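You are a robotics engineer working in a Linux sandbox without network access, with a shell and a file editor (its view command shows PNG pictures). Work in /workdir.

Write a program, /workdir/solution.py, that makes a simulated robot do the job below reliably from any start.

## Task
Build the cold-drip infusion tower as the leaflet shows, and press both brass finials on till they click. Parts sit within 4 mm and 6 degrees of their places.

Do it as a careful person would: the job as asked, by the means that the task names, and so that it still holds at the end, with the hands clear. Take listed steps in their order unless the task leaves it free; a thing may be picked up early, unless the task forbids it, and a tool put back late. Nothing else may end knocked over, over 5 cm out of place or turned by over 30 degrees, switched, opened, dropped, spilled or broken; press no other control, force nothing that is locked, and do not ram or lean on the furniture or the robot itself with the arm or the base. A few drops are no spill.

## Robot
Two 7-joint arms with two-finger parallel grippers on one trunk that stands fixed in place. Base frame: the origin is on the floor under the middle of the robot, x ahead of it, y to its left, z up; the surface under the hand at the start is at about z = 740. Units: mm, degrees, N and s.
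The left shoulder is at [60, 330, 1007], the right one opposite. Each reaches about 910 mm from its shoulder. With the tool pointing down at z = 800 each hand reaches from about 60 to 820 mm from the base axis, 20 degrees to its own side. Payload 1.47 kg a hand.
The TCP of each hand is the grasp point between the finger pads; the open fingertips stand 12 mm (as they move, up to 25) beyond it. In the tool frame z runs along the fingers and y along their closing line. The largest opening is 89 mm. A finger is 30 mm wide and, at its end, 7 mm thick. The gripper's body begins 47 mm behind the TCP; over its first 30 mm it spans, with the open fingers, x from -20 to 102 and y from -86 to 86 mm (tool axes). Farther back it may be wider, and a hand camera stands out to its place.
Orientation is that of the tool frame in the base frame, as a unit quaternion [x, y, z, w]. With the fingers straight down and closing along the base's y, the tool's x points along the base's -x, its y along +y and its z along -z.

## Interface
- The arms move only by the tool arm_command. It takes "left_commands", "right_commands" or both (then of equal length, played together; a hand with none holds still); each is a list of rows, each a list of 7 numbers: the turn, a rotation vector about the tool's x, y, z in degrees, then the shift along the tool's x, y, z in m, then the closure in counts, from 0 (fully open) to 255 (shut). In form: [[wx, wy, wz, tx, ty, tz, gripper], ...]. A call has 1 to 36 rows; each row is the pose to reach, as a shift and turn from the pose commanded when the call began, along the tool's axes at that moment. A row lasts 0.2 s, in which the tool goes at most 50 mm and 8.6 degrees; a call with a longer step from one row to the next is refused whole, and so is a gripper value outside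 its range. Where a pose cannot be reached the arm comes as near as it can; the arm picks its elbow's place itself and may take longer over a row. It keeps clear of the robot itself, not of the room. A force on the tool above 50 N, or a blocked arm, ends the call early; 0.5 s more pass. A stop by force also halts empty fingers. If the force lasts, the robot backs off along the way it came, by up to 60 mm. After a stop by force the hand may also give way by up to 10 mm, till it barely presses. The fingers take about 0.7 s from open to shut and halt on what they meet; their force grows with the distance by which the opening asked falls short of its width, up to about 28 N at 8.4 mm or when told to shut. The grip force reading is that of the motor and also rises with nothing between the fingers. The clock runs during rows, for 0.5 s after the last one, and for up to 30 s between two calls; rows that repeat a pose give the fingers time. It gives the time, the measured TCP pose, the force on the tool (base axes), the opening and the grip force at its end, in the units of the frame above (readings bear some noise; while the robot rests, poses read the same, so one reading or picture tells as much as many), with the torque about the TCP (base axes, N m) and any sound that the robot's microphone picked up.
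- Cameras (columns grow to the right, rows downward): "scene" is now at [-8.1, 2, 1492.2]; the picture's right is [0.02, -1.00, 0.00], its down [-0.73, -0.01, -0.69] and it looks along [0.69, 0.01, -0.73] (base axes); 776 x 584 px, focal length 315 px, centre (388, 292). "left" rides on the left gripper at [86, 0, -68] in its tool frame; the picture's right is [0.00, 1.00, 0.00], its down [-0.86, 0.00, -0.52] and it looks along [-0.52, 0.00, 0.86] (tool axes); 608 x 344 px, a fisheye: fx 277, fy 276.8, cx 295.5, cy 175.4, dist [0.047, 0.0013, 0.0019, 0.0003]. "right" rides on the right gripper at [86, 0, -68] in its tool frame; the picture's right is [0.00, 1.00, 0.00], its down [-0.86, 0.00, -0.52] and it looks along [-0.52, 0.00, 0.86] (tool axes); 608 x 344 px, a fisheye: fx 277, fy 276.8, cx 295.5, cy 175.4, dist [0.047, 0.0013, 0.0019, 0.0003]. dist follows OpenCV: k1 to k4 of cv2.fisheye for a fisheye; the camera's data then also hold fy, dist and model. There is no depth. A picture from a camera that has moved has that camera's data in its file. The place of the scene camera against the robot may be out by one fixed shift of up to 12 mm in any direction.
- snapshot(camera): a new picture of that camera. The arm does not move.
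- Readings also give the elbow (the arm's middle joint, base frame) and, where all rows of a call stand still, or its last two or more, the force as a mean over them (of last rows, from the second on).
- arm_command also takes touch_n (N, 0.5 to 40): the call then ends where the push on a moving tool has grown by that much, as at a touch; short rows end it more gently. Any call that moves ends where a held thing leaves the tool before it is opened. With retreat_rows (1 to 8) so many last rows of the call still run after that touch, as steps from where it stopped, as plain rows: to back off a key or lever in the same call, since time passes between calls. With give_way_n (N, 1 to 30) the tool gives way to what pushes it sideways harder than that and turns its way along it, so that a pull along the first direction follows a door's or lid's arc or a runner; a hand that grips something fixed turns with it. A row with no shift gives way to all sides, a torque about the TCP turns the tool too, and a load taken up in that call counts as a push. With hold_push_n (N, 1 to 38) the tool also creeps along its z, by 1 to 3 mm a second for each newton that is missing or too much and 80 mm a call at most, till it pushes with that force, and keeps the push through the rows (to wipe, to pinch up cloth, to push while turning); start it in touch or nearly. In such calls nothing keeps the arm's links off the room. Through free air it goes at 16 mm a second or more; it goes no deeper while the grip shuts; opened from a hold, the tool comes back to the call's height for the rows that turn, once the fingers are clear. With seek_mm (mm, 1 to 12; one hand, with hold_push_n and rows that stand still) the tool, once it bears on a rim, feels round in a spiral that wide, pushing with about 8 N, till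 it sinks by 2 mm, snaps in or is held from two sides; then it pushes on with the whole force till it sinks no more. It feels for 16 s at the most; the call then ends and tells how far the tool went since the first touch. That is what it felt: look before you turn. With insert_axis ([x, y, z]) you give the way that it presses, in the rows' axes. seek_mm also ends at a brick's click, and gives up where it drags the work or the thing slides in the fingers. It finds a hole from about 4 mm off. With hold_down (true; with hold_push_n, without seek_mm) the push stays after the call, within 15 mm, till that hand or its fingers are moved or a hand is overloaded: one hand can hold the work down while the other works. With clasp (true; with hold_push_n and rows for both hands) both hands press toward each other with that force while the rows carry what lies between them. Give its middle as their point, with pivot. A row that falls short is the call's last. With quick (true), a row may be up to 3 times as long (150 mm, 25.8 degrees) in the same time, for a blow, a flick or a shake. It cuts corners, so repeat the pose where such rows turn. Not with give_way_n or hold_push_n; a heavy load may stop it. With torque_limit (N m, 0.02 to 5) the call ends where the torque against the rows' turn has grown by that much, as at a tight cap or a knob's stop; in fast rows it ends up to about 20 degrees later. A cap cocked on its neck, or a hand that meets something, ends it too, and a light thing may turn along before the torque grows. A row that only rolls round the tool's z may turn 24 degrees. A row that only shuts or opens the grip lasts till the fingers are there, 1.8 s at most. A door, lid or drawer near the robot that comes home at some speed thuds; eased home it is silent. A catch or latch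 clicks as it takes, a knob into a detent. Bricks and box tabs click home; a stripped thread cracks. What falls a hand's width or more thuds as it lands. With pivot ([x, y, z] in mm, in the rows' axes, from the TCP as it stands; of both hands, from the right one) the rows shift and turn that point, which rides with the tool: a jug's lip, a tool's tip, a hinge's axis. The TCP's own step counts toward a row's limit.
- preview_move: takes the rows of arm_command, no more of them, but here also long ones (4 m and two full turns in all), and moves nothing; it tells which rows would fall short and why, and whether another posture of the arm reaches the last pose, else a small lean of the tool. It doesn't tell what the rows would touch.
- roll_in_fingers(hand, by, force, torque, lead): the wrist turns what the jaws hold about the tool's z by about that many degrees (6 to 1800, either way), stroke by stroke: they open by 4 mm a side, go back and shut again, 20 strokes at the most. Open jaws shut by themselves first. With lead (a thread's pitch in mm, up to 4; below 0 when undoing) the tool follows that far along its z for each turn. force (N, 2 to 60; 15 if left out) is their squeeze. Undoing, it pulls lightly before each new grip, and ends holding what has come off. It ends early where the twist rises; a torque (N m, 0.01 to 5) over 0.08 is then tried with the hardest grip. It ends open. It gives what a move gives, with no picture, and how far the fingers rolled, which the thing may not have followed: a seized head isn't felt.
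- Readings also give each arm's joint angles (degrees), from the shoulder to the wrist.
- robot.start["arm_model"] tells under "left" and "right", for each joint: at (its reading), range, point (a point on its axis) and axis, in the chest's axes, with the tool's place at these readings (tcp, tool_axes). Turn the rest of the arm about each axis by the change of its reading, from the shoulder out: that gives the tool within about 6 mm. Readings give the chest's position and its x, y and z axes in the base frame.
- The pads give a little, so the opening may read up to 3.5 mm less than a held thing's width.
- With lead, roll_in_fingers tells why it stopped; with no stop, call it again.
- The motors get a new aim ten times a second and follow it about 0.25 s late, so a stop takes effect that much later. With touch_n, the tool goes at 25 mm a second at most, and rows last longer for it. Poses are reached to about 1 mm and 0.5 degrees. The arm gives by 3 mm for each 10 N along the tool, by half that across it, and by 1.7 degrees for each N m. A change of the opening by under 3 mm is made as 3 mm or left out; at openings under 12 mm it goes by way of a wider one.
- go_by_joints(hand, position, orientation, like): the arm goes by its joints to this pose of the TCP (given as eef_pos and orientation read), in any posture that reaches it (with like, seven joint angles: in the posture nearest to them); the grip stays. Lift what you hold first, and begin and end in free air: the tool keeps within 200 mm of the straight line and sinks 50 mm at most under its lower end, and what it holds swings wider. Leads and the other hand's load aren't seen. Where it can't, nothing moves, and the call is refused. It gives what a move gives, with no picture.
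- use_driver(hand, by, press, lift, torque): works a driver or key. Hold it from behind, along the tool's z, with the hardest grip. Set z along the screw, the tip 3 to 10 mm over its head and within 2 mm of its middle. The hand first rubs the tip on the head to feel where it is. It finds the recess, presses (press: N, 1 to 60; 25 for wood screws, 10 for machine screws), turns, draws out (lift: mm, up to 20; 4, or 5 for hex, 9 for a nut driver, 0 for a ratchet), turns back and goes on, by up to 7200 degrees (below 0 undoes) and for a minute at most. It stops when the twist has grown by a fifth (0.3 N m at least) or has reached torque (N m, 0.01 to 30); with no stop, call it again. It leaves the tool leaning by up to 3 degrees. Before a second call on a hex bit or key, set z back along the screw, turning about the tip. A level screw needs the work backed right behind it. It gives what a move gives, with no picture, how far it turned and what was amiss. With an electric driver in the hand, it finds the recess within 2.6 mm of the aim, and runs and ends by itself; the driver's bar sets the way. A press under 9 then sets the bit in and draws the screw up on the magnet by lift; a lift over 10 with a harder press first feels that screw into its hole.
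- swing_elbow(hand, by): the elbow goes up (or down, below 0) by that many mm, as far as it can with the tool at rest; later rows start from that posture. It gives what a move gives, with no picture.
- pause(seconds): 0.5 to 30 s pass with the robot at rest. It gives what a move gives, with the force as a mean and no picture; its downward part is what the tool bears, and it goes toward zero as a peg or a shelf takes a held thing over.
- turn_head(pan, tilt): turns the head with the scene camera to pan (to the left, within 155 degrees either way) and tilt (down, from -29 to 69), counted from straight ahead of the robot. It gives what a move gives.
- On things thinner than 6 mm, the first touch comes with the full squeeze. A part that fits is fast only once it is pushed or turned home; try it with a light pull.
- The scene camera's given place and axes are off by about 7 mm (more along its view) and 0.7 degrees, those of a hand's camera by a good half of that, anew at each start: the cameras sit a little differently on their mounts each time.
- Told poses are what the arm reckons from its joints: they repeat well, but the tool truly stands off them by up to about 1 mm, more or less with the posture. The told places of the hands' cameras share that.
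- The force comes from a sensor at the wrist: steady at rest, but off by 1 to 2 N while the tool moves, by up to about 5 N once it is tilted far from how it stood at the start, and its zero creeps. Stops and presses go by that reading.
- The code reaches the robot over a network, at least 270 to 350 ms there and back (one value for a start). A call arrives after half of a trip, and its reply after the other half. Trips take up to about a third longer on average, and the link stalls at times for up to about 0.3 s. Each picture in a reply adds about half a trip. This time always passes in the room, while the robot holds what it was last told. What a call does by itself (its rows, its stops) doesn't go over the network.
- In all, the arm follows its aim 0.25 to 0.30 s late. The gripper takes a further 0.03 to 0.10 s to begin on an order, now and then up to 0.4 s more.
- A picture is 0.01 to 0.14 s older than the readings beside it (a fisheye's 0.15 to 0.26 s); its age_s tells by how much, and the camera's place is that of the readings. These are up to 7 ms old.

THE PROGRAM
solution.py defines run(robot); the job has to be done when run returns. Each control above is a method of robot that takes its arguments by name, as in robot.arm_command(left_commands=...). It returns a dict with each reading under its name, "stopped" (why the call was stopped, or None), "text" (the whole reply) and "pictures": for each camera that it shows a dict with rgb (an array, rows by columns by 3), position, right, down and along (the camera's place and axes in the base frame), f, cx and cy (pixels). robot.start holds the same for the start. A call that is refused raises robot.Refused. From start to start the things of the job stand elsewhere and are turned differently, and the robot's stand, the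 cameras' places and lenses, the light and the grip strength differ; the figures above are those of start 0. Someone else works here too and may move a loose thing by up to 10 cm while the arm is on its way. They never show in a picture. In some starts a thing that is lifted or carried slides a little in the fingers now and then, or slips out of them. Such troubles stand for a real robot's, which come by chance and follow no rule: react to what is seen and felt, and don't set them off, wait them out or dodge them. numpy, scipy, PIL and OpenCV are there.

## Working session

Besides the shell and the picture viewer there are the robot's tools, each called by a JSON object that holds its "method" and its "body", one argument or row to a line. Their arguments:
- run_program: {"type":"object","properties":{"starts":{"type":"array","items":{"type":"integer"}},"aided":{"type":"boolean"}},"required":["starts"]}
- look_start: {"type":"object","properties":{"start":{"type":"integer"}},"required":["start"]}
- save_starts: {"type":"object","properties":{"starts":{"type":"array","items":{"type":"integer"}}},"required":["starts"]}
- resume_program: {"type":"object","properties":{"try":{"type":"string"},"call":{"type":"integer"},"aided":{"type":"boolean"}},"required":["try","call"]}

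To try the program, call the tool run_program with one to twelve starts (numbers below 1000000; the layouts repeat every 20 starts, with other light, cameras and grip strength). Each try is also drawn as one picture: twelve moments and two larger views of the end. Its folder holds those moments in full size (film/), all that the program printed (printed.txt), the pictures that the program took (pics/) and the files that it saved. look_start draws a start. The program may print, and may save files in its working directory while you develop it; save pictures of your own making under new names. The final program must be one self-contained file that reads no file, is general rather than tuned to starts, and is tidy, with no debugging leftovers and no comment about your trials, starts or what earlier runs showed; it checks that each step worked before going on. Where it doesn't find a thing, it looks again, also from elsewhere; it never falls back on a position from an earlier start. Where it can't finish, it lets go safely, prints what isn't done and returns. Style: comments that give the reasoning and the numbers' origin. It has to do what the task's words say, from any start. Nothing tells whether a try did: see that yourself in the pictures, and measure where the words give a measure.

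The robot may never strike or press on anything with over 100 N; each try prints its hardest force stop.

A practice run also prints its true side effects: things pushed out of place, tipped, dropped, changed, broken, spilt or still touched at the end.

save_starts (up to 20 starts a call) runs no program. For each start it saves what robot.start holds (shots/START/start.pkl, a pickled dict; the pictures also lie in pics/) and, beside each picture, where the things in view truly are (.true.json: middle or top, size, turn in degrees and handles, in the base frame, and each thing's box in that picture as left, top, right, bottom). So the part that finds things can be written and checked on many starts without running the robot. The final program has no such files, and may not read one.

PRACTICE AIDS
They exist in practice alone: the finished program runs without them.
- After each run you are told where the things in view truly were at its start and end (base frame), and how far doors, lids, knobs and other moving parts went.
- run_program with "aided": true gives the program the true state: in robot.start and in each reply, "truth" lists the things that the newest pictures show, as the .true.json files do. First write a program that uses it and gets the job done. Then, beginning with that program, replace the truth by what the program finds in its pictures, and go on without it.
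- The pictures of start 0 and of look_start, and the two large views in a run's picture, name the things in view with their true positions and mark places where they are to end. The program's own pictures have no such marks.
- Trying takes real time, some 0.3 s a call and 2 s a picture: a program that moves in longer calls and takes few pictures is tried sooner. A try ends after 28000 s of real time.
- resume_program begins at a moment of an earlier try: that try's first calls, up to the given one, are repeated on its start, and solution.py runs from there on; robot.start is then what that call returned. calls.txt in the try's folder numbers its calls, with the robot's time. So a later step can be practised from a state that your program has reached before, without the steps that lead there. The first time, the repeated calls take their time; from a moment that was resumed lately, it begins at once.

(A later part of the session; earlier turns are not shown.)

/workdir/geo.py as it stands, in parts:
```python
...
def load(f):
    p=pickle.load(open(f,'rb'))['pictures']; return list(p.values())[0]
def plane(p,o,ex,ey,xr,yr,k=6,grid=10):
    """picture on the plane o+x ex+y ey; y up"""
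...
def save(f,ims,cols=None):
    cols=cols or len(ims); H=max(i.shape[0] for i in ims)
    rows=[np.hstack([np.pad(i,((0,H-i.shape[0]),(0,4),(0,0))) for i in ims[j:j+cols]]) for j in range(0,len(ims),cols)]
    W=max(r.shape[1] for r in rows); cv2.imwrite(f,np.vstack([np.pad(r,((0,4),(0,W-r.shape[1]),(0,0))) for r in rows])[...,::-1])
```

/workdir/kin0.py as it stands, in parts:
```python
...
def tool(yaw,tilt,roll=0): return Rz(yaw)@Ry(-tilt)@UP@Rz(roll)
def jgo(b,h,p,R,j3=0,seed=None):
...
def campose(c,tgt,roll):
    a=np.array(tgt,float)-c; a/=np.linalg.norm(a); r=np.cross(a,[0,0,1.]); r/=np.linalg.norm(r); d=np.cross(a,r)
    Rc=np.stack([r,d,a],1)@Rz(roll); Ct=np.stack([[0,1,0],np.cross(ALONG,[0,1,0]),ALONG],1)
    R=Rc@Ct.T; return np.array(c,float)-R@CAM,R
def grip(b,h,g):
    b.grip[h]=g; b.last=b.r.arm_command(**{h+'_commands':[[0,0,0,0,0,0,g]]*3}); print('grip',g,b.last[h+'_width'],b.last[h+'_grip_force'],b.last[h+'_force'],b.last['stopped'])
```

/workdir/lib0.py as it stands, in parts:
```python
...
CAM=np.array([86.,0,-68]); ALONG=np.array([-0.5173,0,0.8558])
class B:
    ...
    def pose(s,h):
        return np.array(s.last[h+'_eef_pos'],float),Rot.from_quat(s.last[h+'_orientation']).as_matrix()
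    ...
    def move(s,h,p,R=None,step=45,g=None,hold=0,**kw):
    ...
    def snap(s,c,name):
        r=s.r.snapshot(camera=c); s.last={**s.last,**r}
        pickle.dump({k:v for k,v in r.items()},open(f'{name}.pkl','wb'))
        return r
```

```bash
cd /workdir; cut -c1-170 runs/009_start11/printed.txt | head -75
```

```text
jgo right [ 450 -400 1080] like [-10. -16.   0. 115.   0.  81. -10.] 0.0 got [-9.0, -15.8, -1.1, 114.6, -0.2, 81.4, -10.2] [31.2, -326.0, 1303.1] [-0.2 -0.1  0.3] None 3.
jgo left [ 500  220 1080] like [ 14.  -5.   0. 104.   0.  81.  14.] 0.0 got [14.5, -4.9, -0.4, 103.8, 0.0, 81.1, 14.2] [86.0, 323.9, 1303.1] [ 0.  -0.3  0.1] None 8.2
    still [14, -5, 0, 104, 0, 81, 14] [86.0, 324.0, 1303.0]
    still [14, -5, 0, 104, 0, 81, 14] [87.0, 323.0, 1303.0]
    still [14, -5, 0, 104, 0, 81, 14] [86.0, 324.0, 1303.0]
    updown [14, -4, 0, 119, 0, 65, 14] [94.0, 322.0, 1303.0]
    updown [14, -5, 0, 104, 0, 81, 14] [86.0, 323.0, 1303.0]
    updown [14, -3, 0, 118, 0, 65, 14] [94.0, 321.0, 1303.0]
    updown [14, -5, 0, 104, 0, 81, 14] [86.0, 323.0, 1303.0]
    x [11, 26, -1, 78, 0, 77, 10] [231.0, 297.0, 1249.0]
    x [13, -4, 1, 116, 0, 68, 14] [89.0, 322.0, 1303.0]
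    x [11, 26, 0, 77, 0, 77, 10] [231.0, 298.0, 1248.0]
    x [13, -4, 1, 116, 0, 68, 14] [89.0, 322.0, 1303.0]
    y [5, 3, -7, 108, 0, 69, -3] [127.0, 331.0, 1297.0]
    y [21, 14, 6, 95, -2, 72, 27] [170.0, 282.0, 1279.0]
    y [4, 3, -6, 108, 0, 69, -3] [127.0, 331.0, 1297.0]
    y [20, 14, 7, 94, -2, 72, 28] [171.0, 283.0, 1279.0]
    yaw40 [11, 4, -2, 107, 0, 69, 49] [131.0, 318.0, 1296.0]
    yaw80 [12, 4, -3, 106, 0, 70, 89] [133.0, 317.0, 1295.0]
    yaw120 [13, 4, -4, 107, 0, 69, 129] [131.0, 317.0, 1296.0]
    yaw80 [12, 4, -3, 107, 0, 69, 89] [131.0, 318.0, 1296.0]
    yaw40 [11, 4, -2, 107, 0, 69, 49] [131.0, 318.0, 1296.0]
    yaw0 [10, 4, 0, 107, 0, 69, 10] [132.0, 318.0, 1296.0]
    yaw-40 [8, 4, 1, 107, 0, 69, -31] [131.0, 319.0, 1296.0]
    yaw-80 [7, 4, 2, 106, 0, 70, -71] [133.0, 319.0, 1295.0]
    yaw-120 [6, 4, 4, 107, 0, 69, -110] [132.0, 319.0, 1296.0]
    yaw-80 [7, 4, 3, 107, 0, 69, -70] [132.0, 319.0, 1296.0]
    yaw-40 [8, 4, 2, 106, 0, 70, -31] [133.0, 319.0, 1295.0]
    yaw0 [9, 4, 0, 107, 0, 69, 9] [131.0, 319.0, 1296.0]
    tilt20 [9, 0, 1, 118, -4, 42, 12] [112.0, 321.0, 1300.0]
    tilt40 [5, -6, 3, 136, -24, 12, 30] [79.0, 326.0, 1304.0]
    tilt60 [-10, -4, 15, 128, -139, 5, 142] [91.0, 322.0, 1303.0]
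    tilt40 [2, -6, 6, 136, -22, 11, 28] [79.0, 324.0, 1304.0]
    tilt20 [6, 0, 4, 118, -5, 42, 13] [112.0, 321.0, 1300.0]
    tilt0 [5, 14, 3, 94, 0, 72, 9] [180.0, 316.0, 1279.0]
    tilt35 yaw0 [5, -6, 4, 132, -15, 19, 22] [83.0, 324.0, 1304.0]
    tilt35 yaw-30 [16, -5, -9, 129, 30, 26, -47] [89.0, 331.0, 1303.0]
    tilt35 yaw-60 [13, 2, -15, 117, 42, 51, -86] [124.0, 329.0, 1298.0]
    tilt35 yaw-30 [15, -5, -9, 129, 29, 26, -47] [89.0, 331.0, 1303.0]
    tilt35 yaw0 [5, -6, 4, 132, -15, 19, 21] [82.0, 325.0, 1304.0]
    tilt35 yaw30 [2, -2, 13, 123, -39, 39, 71] [103.0, 317.0, 1301.0]
    tilt35 yaw0 [4, -6, 5, 132, -14, 19, 21] [83.0, 324.0, 1304.0]
    swing-30 [90, -25, -76, 128, -58, 34, 51] [111.0, 441.0, 1279.0]
    swing30 [45, -7, -36, 132, -25, 21, 29] [87.0, 346.0, 1303.0]
    swing60 [45, -7, -36, 132, -25, 21, 29] [87.0, 347.0, 1303.0]
jgo left [ 550  150 1000] like [ 20.   9.   0. 101.   0.  70.  20.] 0.0 got [20.0, 8.8, 0.1, 100.8, 0.0, 70.3, 20.1] [151.1, 297.2, 1289.0] [-0.3 -0.2  0.2] None 92.6
(0, 0, 0) [ 0.  -0.1 -0. ] [0. 0. 0.] 93.9
(0.3, 0, 0) [ 0.  -0.1 -0. ] [0. 0. 0.] 95.2
(0.3, 0, 0) [ 0.9 -0.4  0.3] [0. 0. 0.] 96.6
(0.3, 0, 0) [ 0.8 -0.4  0.3] [0. 0. 0.] 97.9
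(0.3, 0, 0) [ 0.8 -0.4  0.3] [0. 0. 0.] 99.3
(-0.3, 0, 0) [ 0.8 -0.4  0.3] [0. 0. 0.] 100.6
(-0.3, 0, 0) [ 0.8 -0.4  0.3] [0. 0. 0.] 101.9
(-0.3, 0, 0) [ 0.8 -0.4  0.3] [0. 0. 0.] 103.2
(-0.3, 0, 0) [-0.1 -0.2  0.1] [0. 0. 0.] 104.5
(0, 0.5, 0) [-0.1 -0.3  0.2] [0. 0. 0.] 105.8
(0, 0.5, 0) [-0.   0.8  0.2] [0. 0. 0.] 107.1
(0, -0.5, 0) [-0.   0.7  0.1] [0. 0. 0.] 108.4
(0, -0.5, 0) [-0.  -0.3  0.1] [0. 0. 0.] 109.7
(0, 0, 1) [-0.  -0.1  1.4] [0. 0. 0.] 111.0
(0, 0, 1) [-0.1 -0.2  2.2] [0. 0. 0.] 112.3
(0, 0, -2) [-0.1 -0.2 -0. ] [0. 0. 0.] 113.6
(0, 0, 30) [ 0.  -0.1 30. ] [0. 0. 0.] 114.9
(0, 0, -30) [-0.2 -0.4  0.6] [0. 0. 0.] 116.2
(30, 0, 0) [30.7 -0.4  0.8] [0. 0. 0.] 117.5
(-30, 0, 0) [0.2 0.1 0.1] [0.   0.11 0.  ] 118.8
(0, 0, 0) [ 0.4 -0.   0.4] [0. 0. 0.] 120.2
(0, 0, 0) [ 0.4 -0.   0.3] [0. 0. 0.] 121.5
taken dict_keys(['stopped', 'text', 'taken', 'truth', 'pictures'])
{'position': array([ 636.1,  150.1, 1067.7]), 'right': array([ 6.0e-04, -1.0e+00,  1.9e-03]), 'down': array([-8.570e-01,  5.000e-04,  5.154e-01]), 'along': array([-0.5154
```

```bash
cd /workdir
cat > ex6.py <<'E'
def run(robot):
    b=B(robot)
    jgo(b,'right',[450,-350,1080],tool(0,0))
    jgo(b,'left',[500,280,1080],tool(0,0))
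    base=np.array([439,17,766.])
    for h,sg in (('left',1),('right',-1)):
        for i,(yaw,t,d) in enumerate([(-30,30,230),(60,0,260),(-100,0,260),(-40,0,330),(-40,45,300)]):
            R=tool(sg*yaw,t); p=base-R@(CAM+ALONG*d); p[2]=max(p[2],900)
            if i==0: b.move(h,[p[0],p[1],1080],R)
            b.move(h,p,R,hold=2); b.snap(h,f'cal_{h}{i}')
        b.move(h,[p[0],p[1],1080],tool(0,0)); b.move(h,[480,sg*300,1080],tool(0,0))
    p,R=campose(np.array([450,130,990]),[450,-50,990],180); jgo(b,'left',p,R)
    h='right'
    for name,xy,z,g in (('cham',[518,-140],857,60),('res',[668,-264],820,60),('filter',[543,-347],830,120),('lid',[337,-214],779,120),('flask',[299,65],795,30),('fin',[552,-2],767,130)):
        R=tool(3,0)
        if name=='flask': b.move('left',[500,300,1080])
        b.move(h,[*xy,1000],R,g=g); b.move(h,[*xy,z+50],R,hold=2); b.snap(h,name+'_pre'); b.move(h,[*xy,z],R,step=10,hold=2); grip(b,h,255); b.snap(h,name+'_grip')
        b.move(h,[*xy,z+30],step=8); b.move(h,[*xy,1040]); zz=1040 if name not in('lid','fin') else 1015
        b.move(h,[450,-70,zz],tool(0 if name=='fin' else 90,0),hold=2); b.snap(h,name+'_own')
        if name=='flask': b.move('left',p)
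        pickle.dump(b.pose(h),open(name+'_pose.pkl','wb')); b.snap('left',name+'_side')
        if name=='flask': b.move('left',[500,300,1080])
        b.move(h,[*xy,1040],R); b.move(h,[*xy,z+25],R); b.move(h,[*xy,z-2],R,step=3,touch_n=2); grip(b,h,g); b.move(h,[*xy,1000])
        if name=='flask': b.move(h,[450,-200,1040]); b.move('left',p)
E
cat lib0.py kin0.py ex6.py > solution.py
```

```text
(no output)
```

{"method": "run_program", "body": {
  "starts": [10],
  "aided": true
}}

```text
start 10: the program ran to its end; ended at 259 s after 130 calls; force stops 0; side effects: none; picture: runs/010_start10/film.png
truly, at the start (base frame, mm): tower base middle [439.0, 17.0, 753.0], turned -85.0 degrees; long post middle [551.0, 360.0, 832.0], turned -85.0 degrees; short post middle [561.0, 261.0, 801.0], turned -85.0 degrees; ring shelf middle [267.0, 330.0, 746.0], turned 115.0 degrees; long post middle [556.0, 311.0, 832.0], turned -85.0 degrees; short post middle [565.0, 211.0, 801.0], turned -85.0 degrees; ring shelf middle [434.0, 430.0, 746.0], turned -111.0 degrees; infusion chamber middle [518.0, -140.0, 808.0], turned -90.0 degrees; steel filter middle [543.0, -347.0, 783.0], turned -101.0 degrees; drip reservoir middle [668.0, -264.0, 785.0], turned 16.0 degrees; wooden lid middle [337.0, -214.0, 753.0], turned -93.0 degrees; catch flask middle [299.0, 65.0, 773.0], turned 85.0 degrees; brass finial middle [473.0, 200.0, 751.0], turned -22.0 degrees; brass finial middle [552.0, -2.0, 751.0], turned -87.0 degrees; glassware holder middle [518.0, -185.0, 757.0], turned -90.0 degrees; post holder middle [558.0, 286.0, 753.0], turned -85.0 degrees
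truly, at the end (base frame, mm): tower base middle [439.0, 17.0, 753.0], turned -85.0 degrees; long post middle [551.0, 360.0, 832.0], turned -85.0 degrees; short post middle [561.0, 261.0, 801.0], turned -85.0 degrees; ring shelf middle [267.0, 330.0, 746.0], turned 115.0 degrees; long post middle [556.0, 311.0, 832.0], turned -85.0 degrees; short post middle [565.0, 211.0, 801.0], turned -85.0 degrees; ring shelf middle [434.0, 430.0, 746.0], turned -111.0 degrees; infusion chamber middle [517.0, -141.0, 808.0], turned -90.0 degrees; steel filter middle [543.0, -348.0, 783.0], turned -102.0 degrees; drip reservoir middle [668.0, -264.0, 785.0], turned 16.0 degrees; wooden lid middle [337.0, -214.0, 753.0], turned -94.0 degrees; catch flask middle [299.0, 65.0, 773.0], turned 80.0 degrees; brass finial middle [473.0, 200.0, 751.0], turned -22.0 degrees; brass finial middle [552.0, -2.0, 751.0], turned -87.0 degrees; infusion tower leaflet middle [764.0, 38.0, 873.0], turned -94.0 degrees; glassware holder middle [518.0, -184.0, 757.0], turned -90.0 degrees
0] None
right -> [ 337 -214 1000] err [-0.5 -0.1 -0.3] ang 0.1 None [0.1, 0.0, 0.0] 46.9 []
left -> [ 500  300 1080] err [-0.2 -0.6 -0.4] ang 0.0 None [-0.2, -0.2, 1.0] 88.8 []
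right -> [ 299   65 1000] err [ 1.   0.8 -1.1] ang 0.4 None [0.3, 0.0, -0.1] 78.9 []
right -> [299  65 845] err [ 0.3 -0.7  0.1] ang 0.2 None [0.2, 0.1, 0.2] 78.9 []
right -> [299  65 795] err [ 0.2  0.3 -0.2] ang 0.4 None [0.0, -0.1, 0.1] 78.9 []
grip 255 55.1 27.6 [-0.1, 0.0, 0.1] None
right -> [299  65 825] err [-0.2  0.  -0.2] ang 0.0 None [0.2, -0.1, -1.0] 55.1 []
right -> [ 299   65 1040] err [ 0.  -1.6  0.8] ang 0.1 None [0.4, 0.2, -0.9] 55.1 []
right -> [ 450  -70 1040] err [ 0.2  0.2 -0.9] ang 0.4 None [0.3, -0.2, -0.7] 54.5 []
left -> [ 450.    27.3 1028.4] err [ 0.8  2.  -0. ] ang 0.0 None [-0.1, -0.1, 1.2] 88.8 []
left -> [ 500  300 1080] err [-0.9 -2.   0. ] ang 0.0 None [-0.2, -0.1, 1.1] 88.8 []
right -> [ 299   65 1040] err [-1.1 -0.4  0.3] ang 0.5 None [0.5, -0.4, -0.8] 54.5 []
right -> [299  65 820] err [-0.2 -0.2 -0.3] ang 0.0 None [0.2, -0.1, -0.8] 54.5 []
right -> [299  65 793] err [-0.4 -0.1  4.2] ang 0.1 stopped in row 9 (right hand): the force on the tool changed by as much as was asked; the commanded pose now lies on the row's line, as far along as the tool got [0.3, -0.3, 0.5] 54.5 []
grip 30 77.9 0.1 [0.2, -0.4, -0.2] None
right -> [ 299   65 1000] err [ 0.2  0.  -0.1] ang 0.5 None [-0.3, 0.0, 0.2] 78.5 []
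right -> [ 450 -200 1040] err [0.3 1.  0.3] ang 0.2 None [0.3, -0.3, 0.1] 78.5 []
left -> [ 450.    27.3 1028.4] err [ 0.  -0.3  0.1] ang 0.0 None [0.4, 0.0, 1.2] 88.8 []
right -> [ 552   -2 1000] err [ 0.3 -1.  -0.6] ang 0.1 None [0.6, -1.1, 0.4] 43.2 []
right -> [552  -2 817] err [ 0.  -1.2 41. ] ang 0.2 None [0.7, -0.1, 0.2] 43.2 []
right -> [552  -2 767] err [-0.1 -0.9 90.1] ang 0.2 None [0.2, 0.1, 0.1] 43.2 []
grip 255 0.0 21.3 [0.1, 0.1, 0.1] None
right -> [552  -2 797] err [-0.1 -1.  60. ] ang 0.0 None [0.3, 0.1, 0.1] 0.0 []
right -> [ 552   -2 1040] err [ 0.1  0.3 -0.1] ang 0.0 None [0.4, -0.2, 0.2] 0.0 []
right -> [ 450  -70 1015] err [-0.7 -0.1 -0.3] ang 0.2 None [0.3, 0.3, 0.3] 0.0 []
right -> [ 552   -2 1040] err [ 0.4 -0.8  1.2] ang 0.3 None [0.6, -0.4, -0.1] 0.0 []
right -> [552  -2 792] err [-1.2  1.1 64.9] ang 0.5 None [0.5, -0.4, 0.0] 0.0 []
right -> [552  -2 765] err [-0.8  0.8 85.3] ang 0.3 None [0.5, 0.1, 0.2] 0.0 []
grip 130 43.2 0.0 [0.4, 0.0, 0.0] None
right -> [ 552   -2 1000] err [0.2 0.5 0.6] ang 0.2 None [0.3, 0.1, 0.4] 43.2 []
```

```bash
cd /workdir; grep -E "grip|stopped|jgo" runs/010_start10/printed.txt | cut -c1-120
```

```text
jgo right [ 450 -350 1080] like [ -3. -17.   0. 116.   0.  81.  -3.] 0.0 got [-1.9, -17.3, -1.0, 116.1, -0.1, 81.0, -2.9
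jgo left [ 500  280 1080] like [  7.  -7.   0. 106.   0.  81.   6.] 0.0 got [3.3, -7.0, 2.9, 106.1, 0.4, 80.9, 6.2] [76.
jgo left [ 450.   27. 1028.] like [ 18.  -8.   0. 132.  71.  59.  67.] 0.0 got [16.8, -8.6, 1.6, 131.9, 71.1, 59.5, 67.1
grip 255 52.1 27.7 [0.9, 0.0, 3.3] None
right -> [ 518 -140  855] err [-0.4 -0.6  4.5] ang 0.1 stopped in row 9 (right hand): the force on the tool changed by a
grip 60 68.3 0.2 [0.2, -0.2, 0.0] None
grip 255 51.2 27.8 [0.5, 0.0, 0.3] None
right -> [ 668 -264  818] err [0.4 0.2 1.7] ang 0.3 stopped in row 9 (right hand): the force on the tool changed by as m
grip 60 67.7 0.0 [0.1, 0.0, 0.1] None
grip 255 13.2 27.5 [-0.1, 0.2, 0.0] None
right -> [ 543 -347  828] err [ 0.1 -0.8  1.7] ang 0.0 stopped in row 9 (right hand): the force on the tool changed by a
grip 120 47.2 0.1 [0.2, 0.0, 0.3] None
grip 255 18.5 28.0 [0.5, -0.1, 0.3] None
right -> [ 337 -214  777] err [ 0.3 -0.1  1.5] ang 0.3 stopped in row 10 (right hand): the force on the tool changed by 
grip 120 46.9 0.0 [0.0, 0.1, 0.0] None
grip 255 55.1 27.6 [-0.1, 0.0, 0.1] None
right -> [299  65 793] err [-0.4 -0.1  4.2] ang 0.1 stopped in row 9 (right hand): the force on the tool changed by as m
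grip 30 77.9 0.1 [0.2, -0.4, -0.2] None
grip 255 0.0 21.3 [0.1, 0.1, 0.1] None
grip 130 43.2 0.0 [0.4, 0.0, 0.0] None
```

```bash
cd /workdir; python3 -c "
from geo import *
D='runs/010_start10/'
ims=[]
for n,z0 in (('cham',857-760),('res',80),('filter',90),('lid',39),('flask',55)):
    p,R=pickle.load(open(D+n+'_pose.pkl','rb'))
    ims.append(plane(load(D+n+'_side.pkl'),p-[0,0,z0],[-1,0,0],[0,0,1],(-35,35),(-12,110),5))
save('v/a.png',ims)
ims=[load(D+n+k+'.pkl')['rgb'][:,120:480] for k in ('_pre','_grip','_own') for n in ('cham','res','filter','lid','flask')]
save('v/b.png',ims,5)
"
```

```text
(no output)
```

View /workdir/v/a.png

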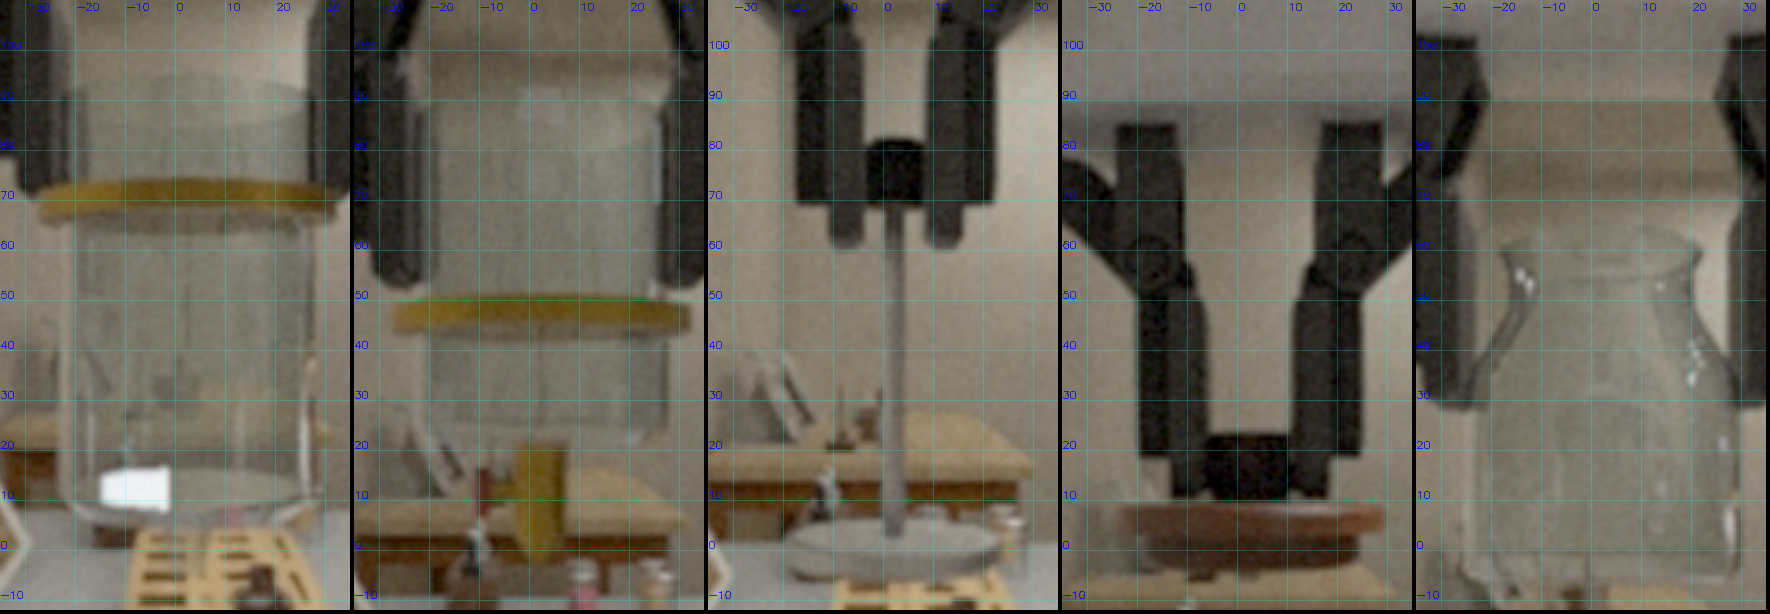

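View /workdir/v/b.png

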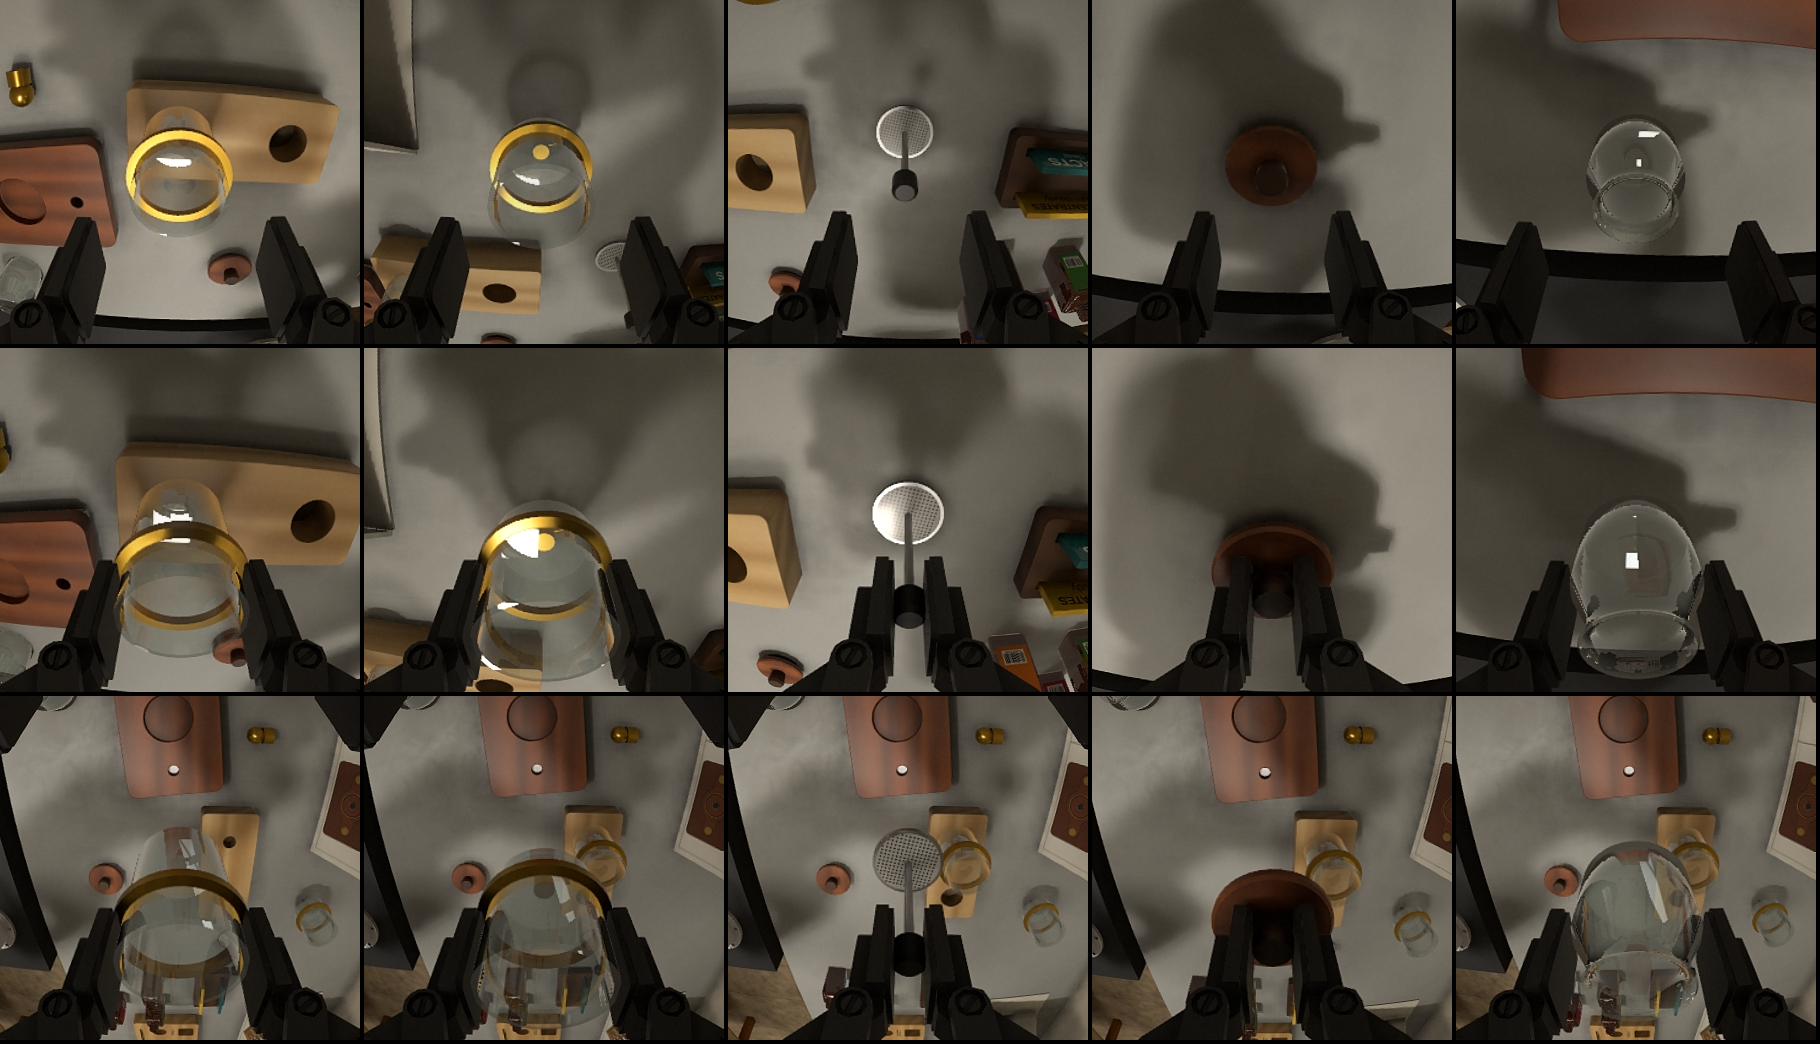

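```bash
cd /workdir
python3 - <<'E'
import pickle,numpy as np,glob,json
from scipy.spatial.transform import Rotation as Rot
np.set_printoptions(suppress=True,precision=2,linewidth=150)
for s in range(0,20,2):
    d=pickle.load(open(f'/workdir/shots/{s}/start.pkl','rb'))
    o=[]
    for h in ('left','right'):
        p=d['pictures'][h]; R=Rot.from_quat(d[h+'_orientation']).as_matrix()
        C=R.T@np.stack([p['right'],p['down'],p['along']],1)
        o.append((R.T@(p['position']-d[h+'_eef_pos']),C[:,2]*100,C[:,0]*100,p['f'],p['cx'],p['cy']))
    print(s,*o[0],'|',*o[1],d['pictures']['scene']['f'])
E
```

```text
0 [ 87.2   -0.17 -67.4 ] [-51.73   0.11  85.58] [ -0.05 100.    -0.16] 277.0 295.5 175.4 | [ 86.37   0.73 -68.87] [-51.64   0.04  85.63] [ -0.04 100.    -0.08] 277.0 295.5 175.4 314.6
2 [ 86.2  -0.3 -67.5] [-51.78  -0.24  85.55] [ -0.02 100.     0.26] 277.0 295.5 175.4 | [ 87.   -0.2 -68.7] [-51.69  -0.15  85.61] [  0.02 100.     0.19] 277.0 295.5 175.4 305.6
4 [ 86.73  -0.17 -66.83] [-51.72   0.02  85.59] [ -0.08 100.    -0.07] 277.0 295.5 175.4 | [ 86.7   0.4 -68.5] [-51.69   0.05  85.6 ] [ -0.04 100.    -0.1 ] 277.0 295.5 175.4 338.9
6 [ 86.5  -0.4 -67.7] [-51.69   0.1   85.61] [  0.1  100.    -0.05] 277.0 295.5 175.4 | [ 87.4    0.47 -68.7 ] [-51.65   0.03  85.63] [ -0.06 100.    -0.06] 277.0 295.5 175.4 324.3
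8 [ 86.83  -0.34 -67.43] [-51.73   0.05  85.59] [  0.19 100.     0.06] 277.0 295.5 175.4 | [ 86.7   0.4 -68.6] [-51.68   0.03  85.61] [  0.02 100.    -0.01] 277.0 295.5 175.4 303.6
10 [ 86.07   0.27 -67.27] [-51.69   0.13  85.6 ] [  0.09 100.    -0.1 ] 277.0 295.5 175.4 | [ 86.5   -0.33 -68.8 ] [-51.69   0.07  85.61] [ -0.01 100.    -0.08] 277.0 295.5 175.4 323.5
12 [ 88.43   0.3  -66.52] [-51.77   0.22  85.56] [  0.14 100.    -0.16] 277.0 295.5 175.4 | [ 86.2   0.3 -68.5] [-51.75   0.14  85.57] [  0.2  100.    -0.04] 277.0 295.5 175.4 305.6
14 [ 87.1  -0.3 -67.2] [-51.55  -0.02  85.7 ] [  0.14 100.     0.1 ] 277.0 295.5 175.4 | [ 86.96  -0.14 -68.77] [-51.54   0.02  85.7 ] [  0.04 100.    -0.  ] 277.0 295.5 175.4 316.3
16 [ 86.17  -0.2  -67.57] [-51.69   0.1   85.6 ] [  0.1  100.    -0.05] 277.0 295.5 175.4 | [ 86.9    0.27 -68.4 ] [-51.69  -0.04  85.6 ] [  0.01 100.     0.05] 277.0 295.5 175.4 330.7
18 [ 86.96  -0.24 -67.67] [-51.75  -0.08  85.56] [ -0.04 100.     0.07] 277.0 295.5 175.4 | [ 86.53   0.56 -68.65] [-51.71  -0.18  85.59] [  0.   100.     0.21] 277.0 295.5 175.4 351.0
```

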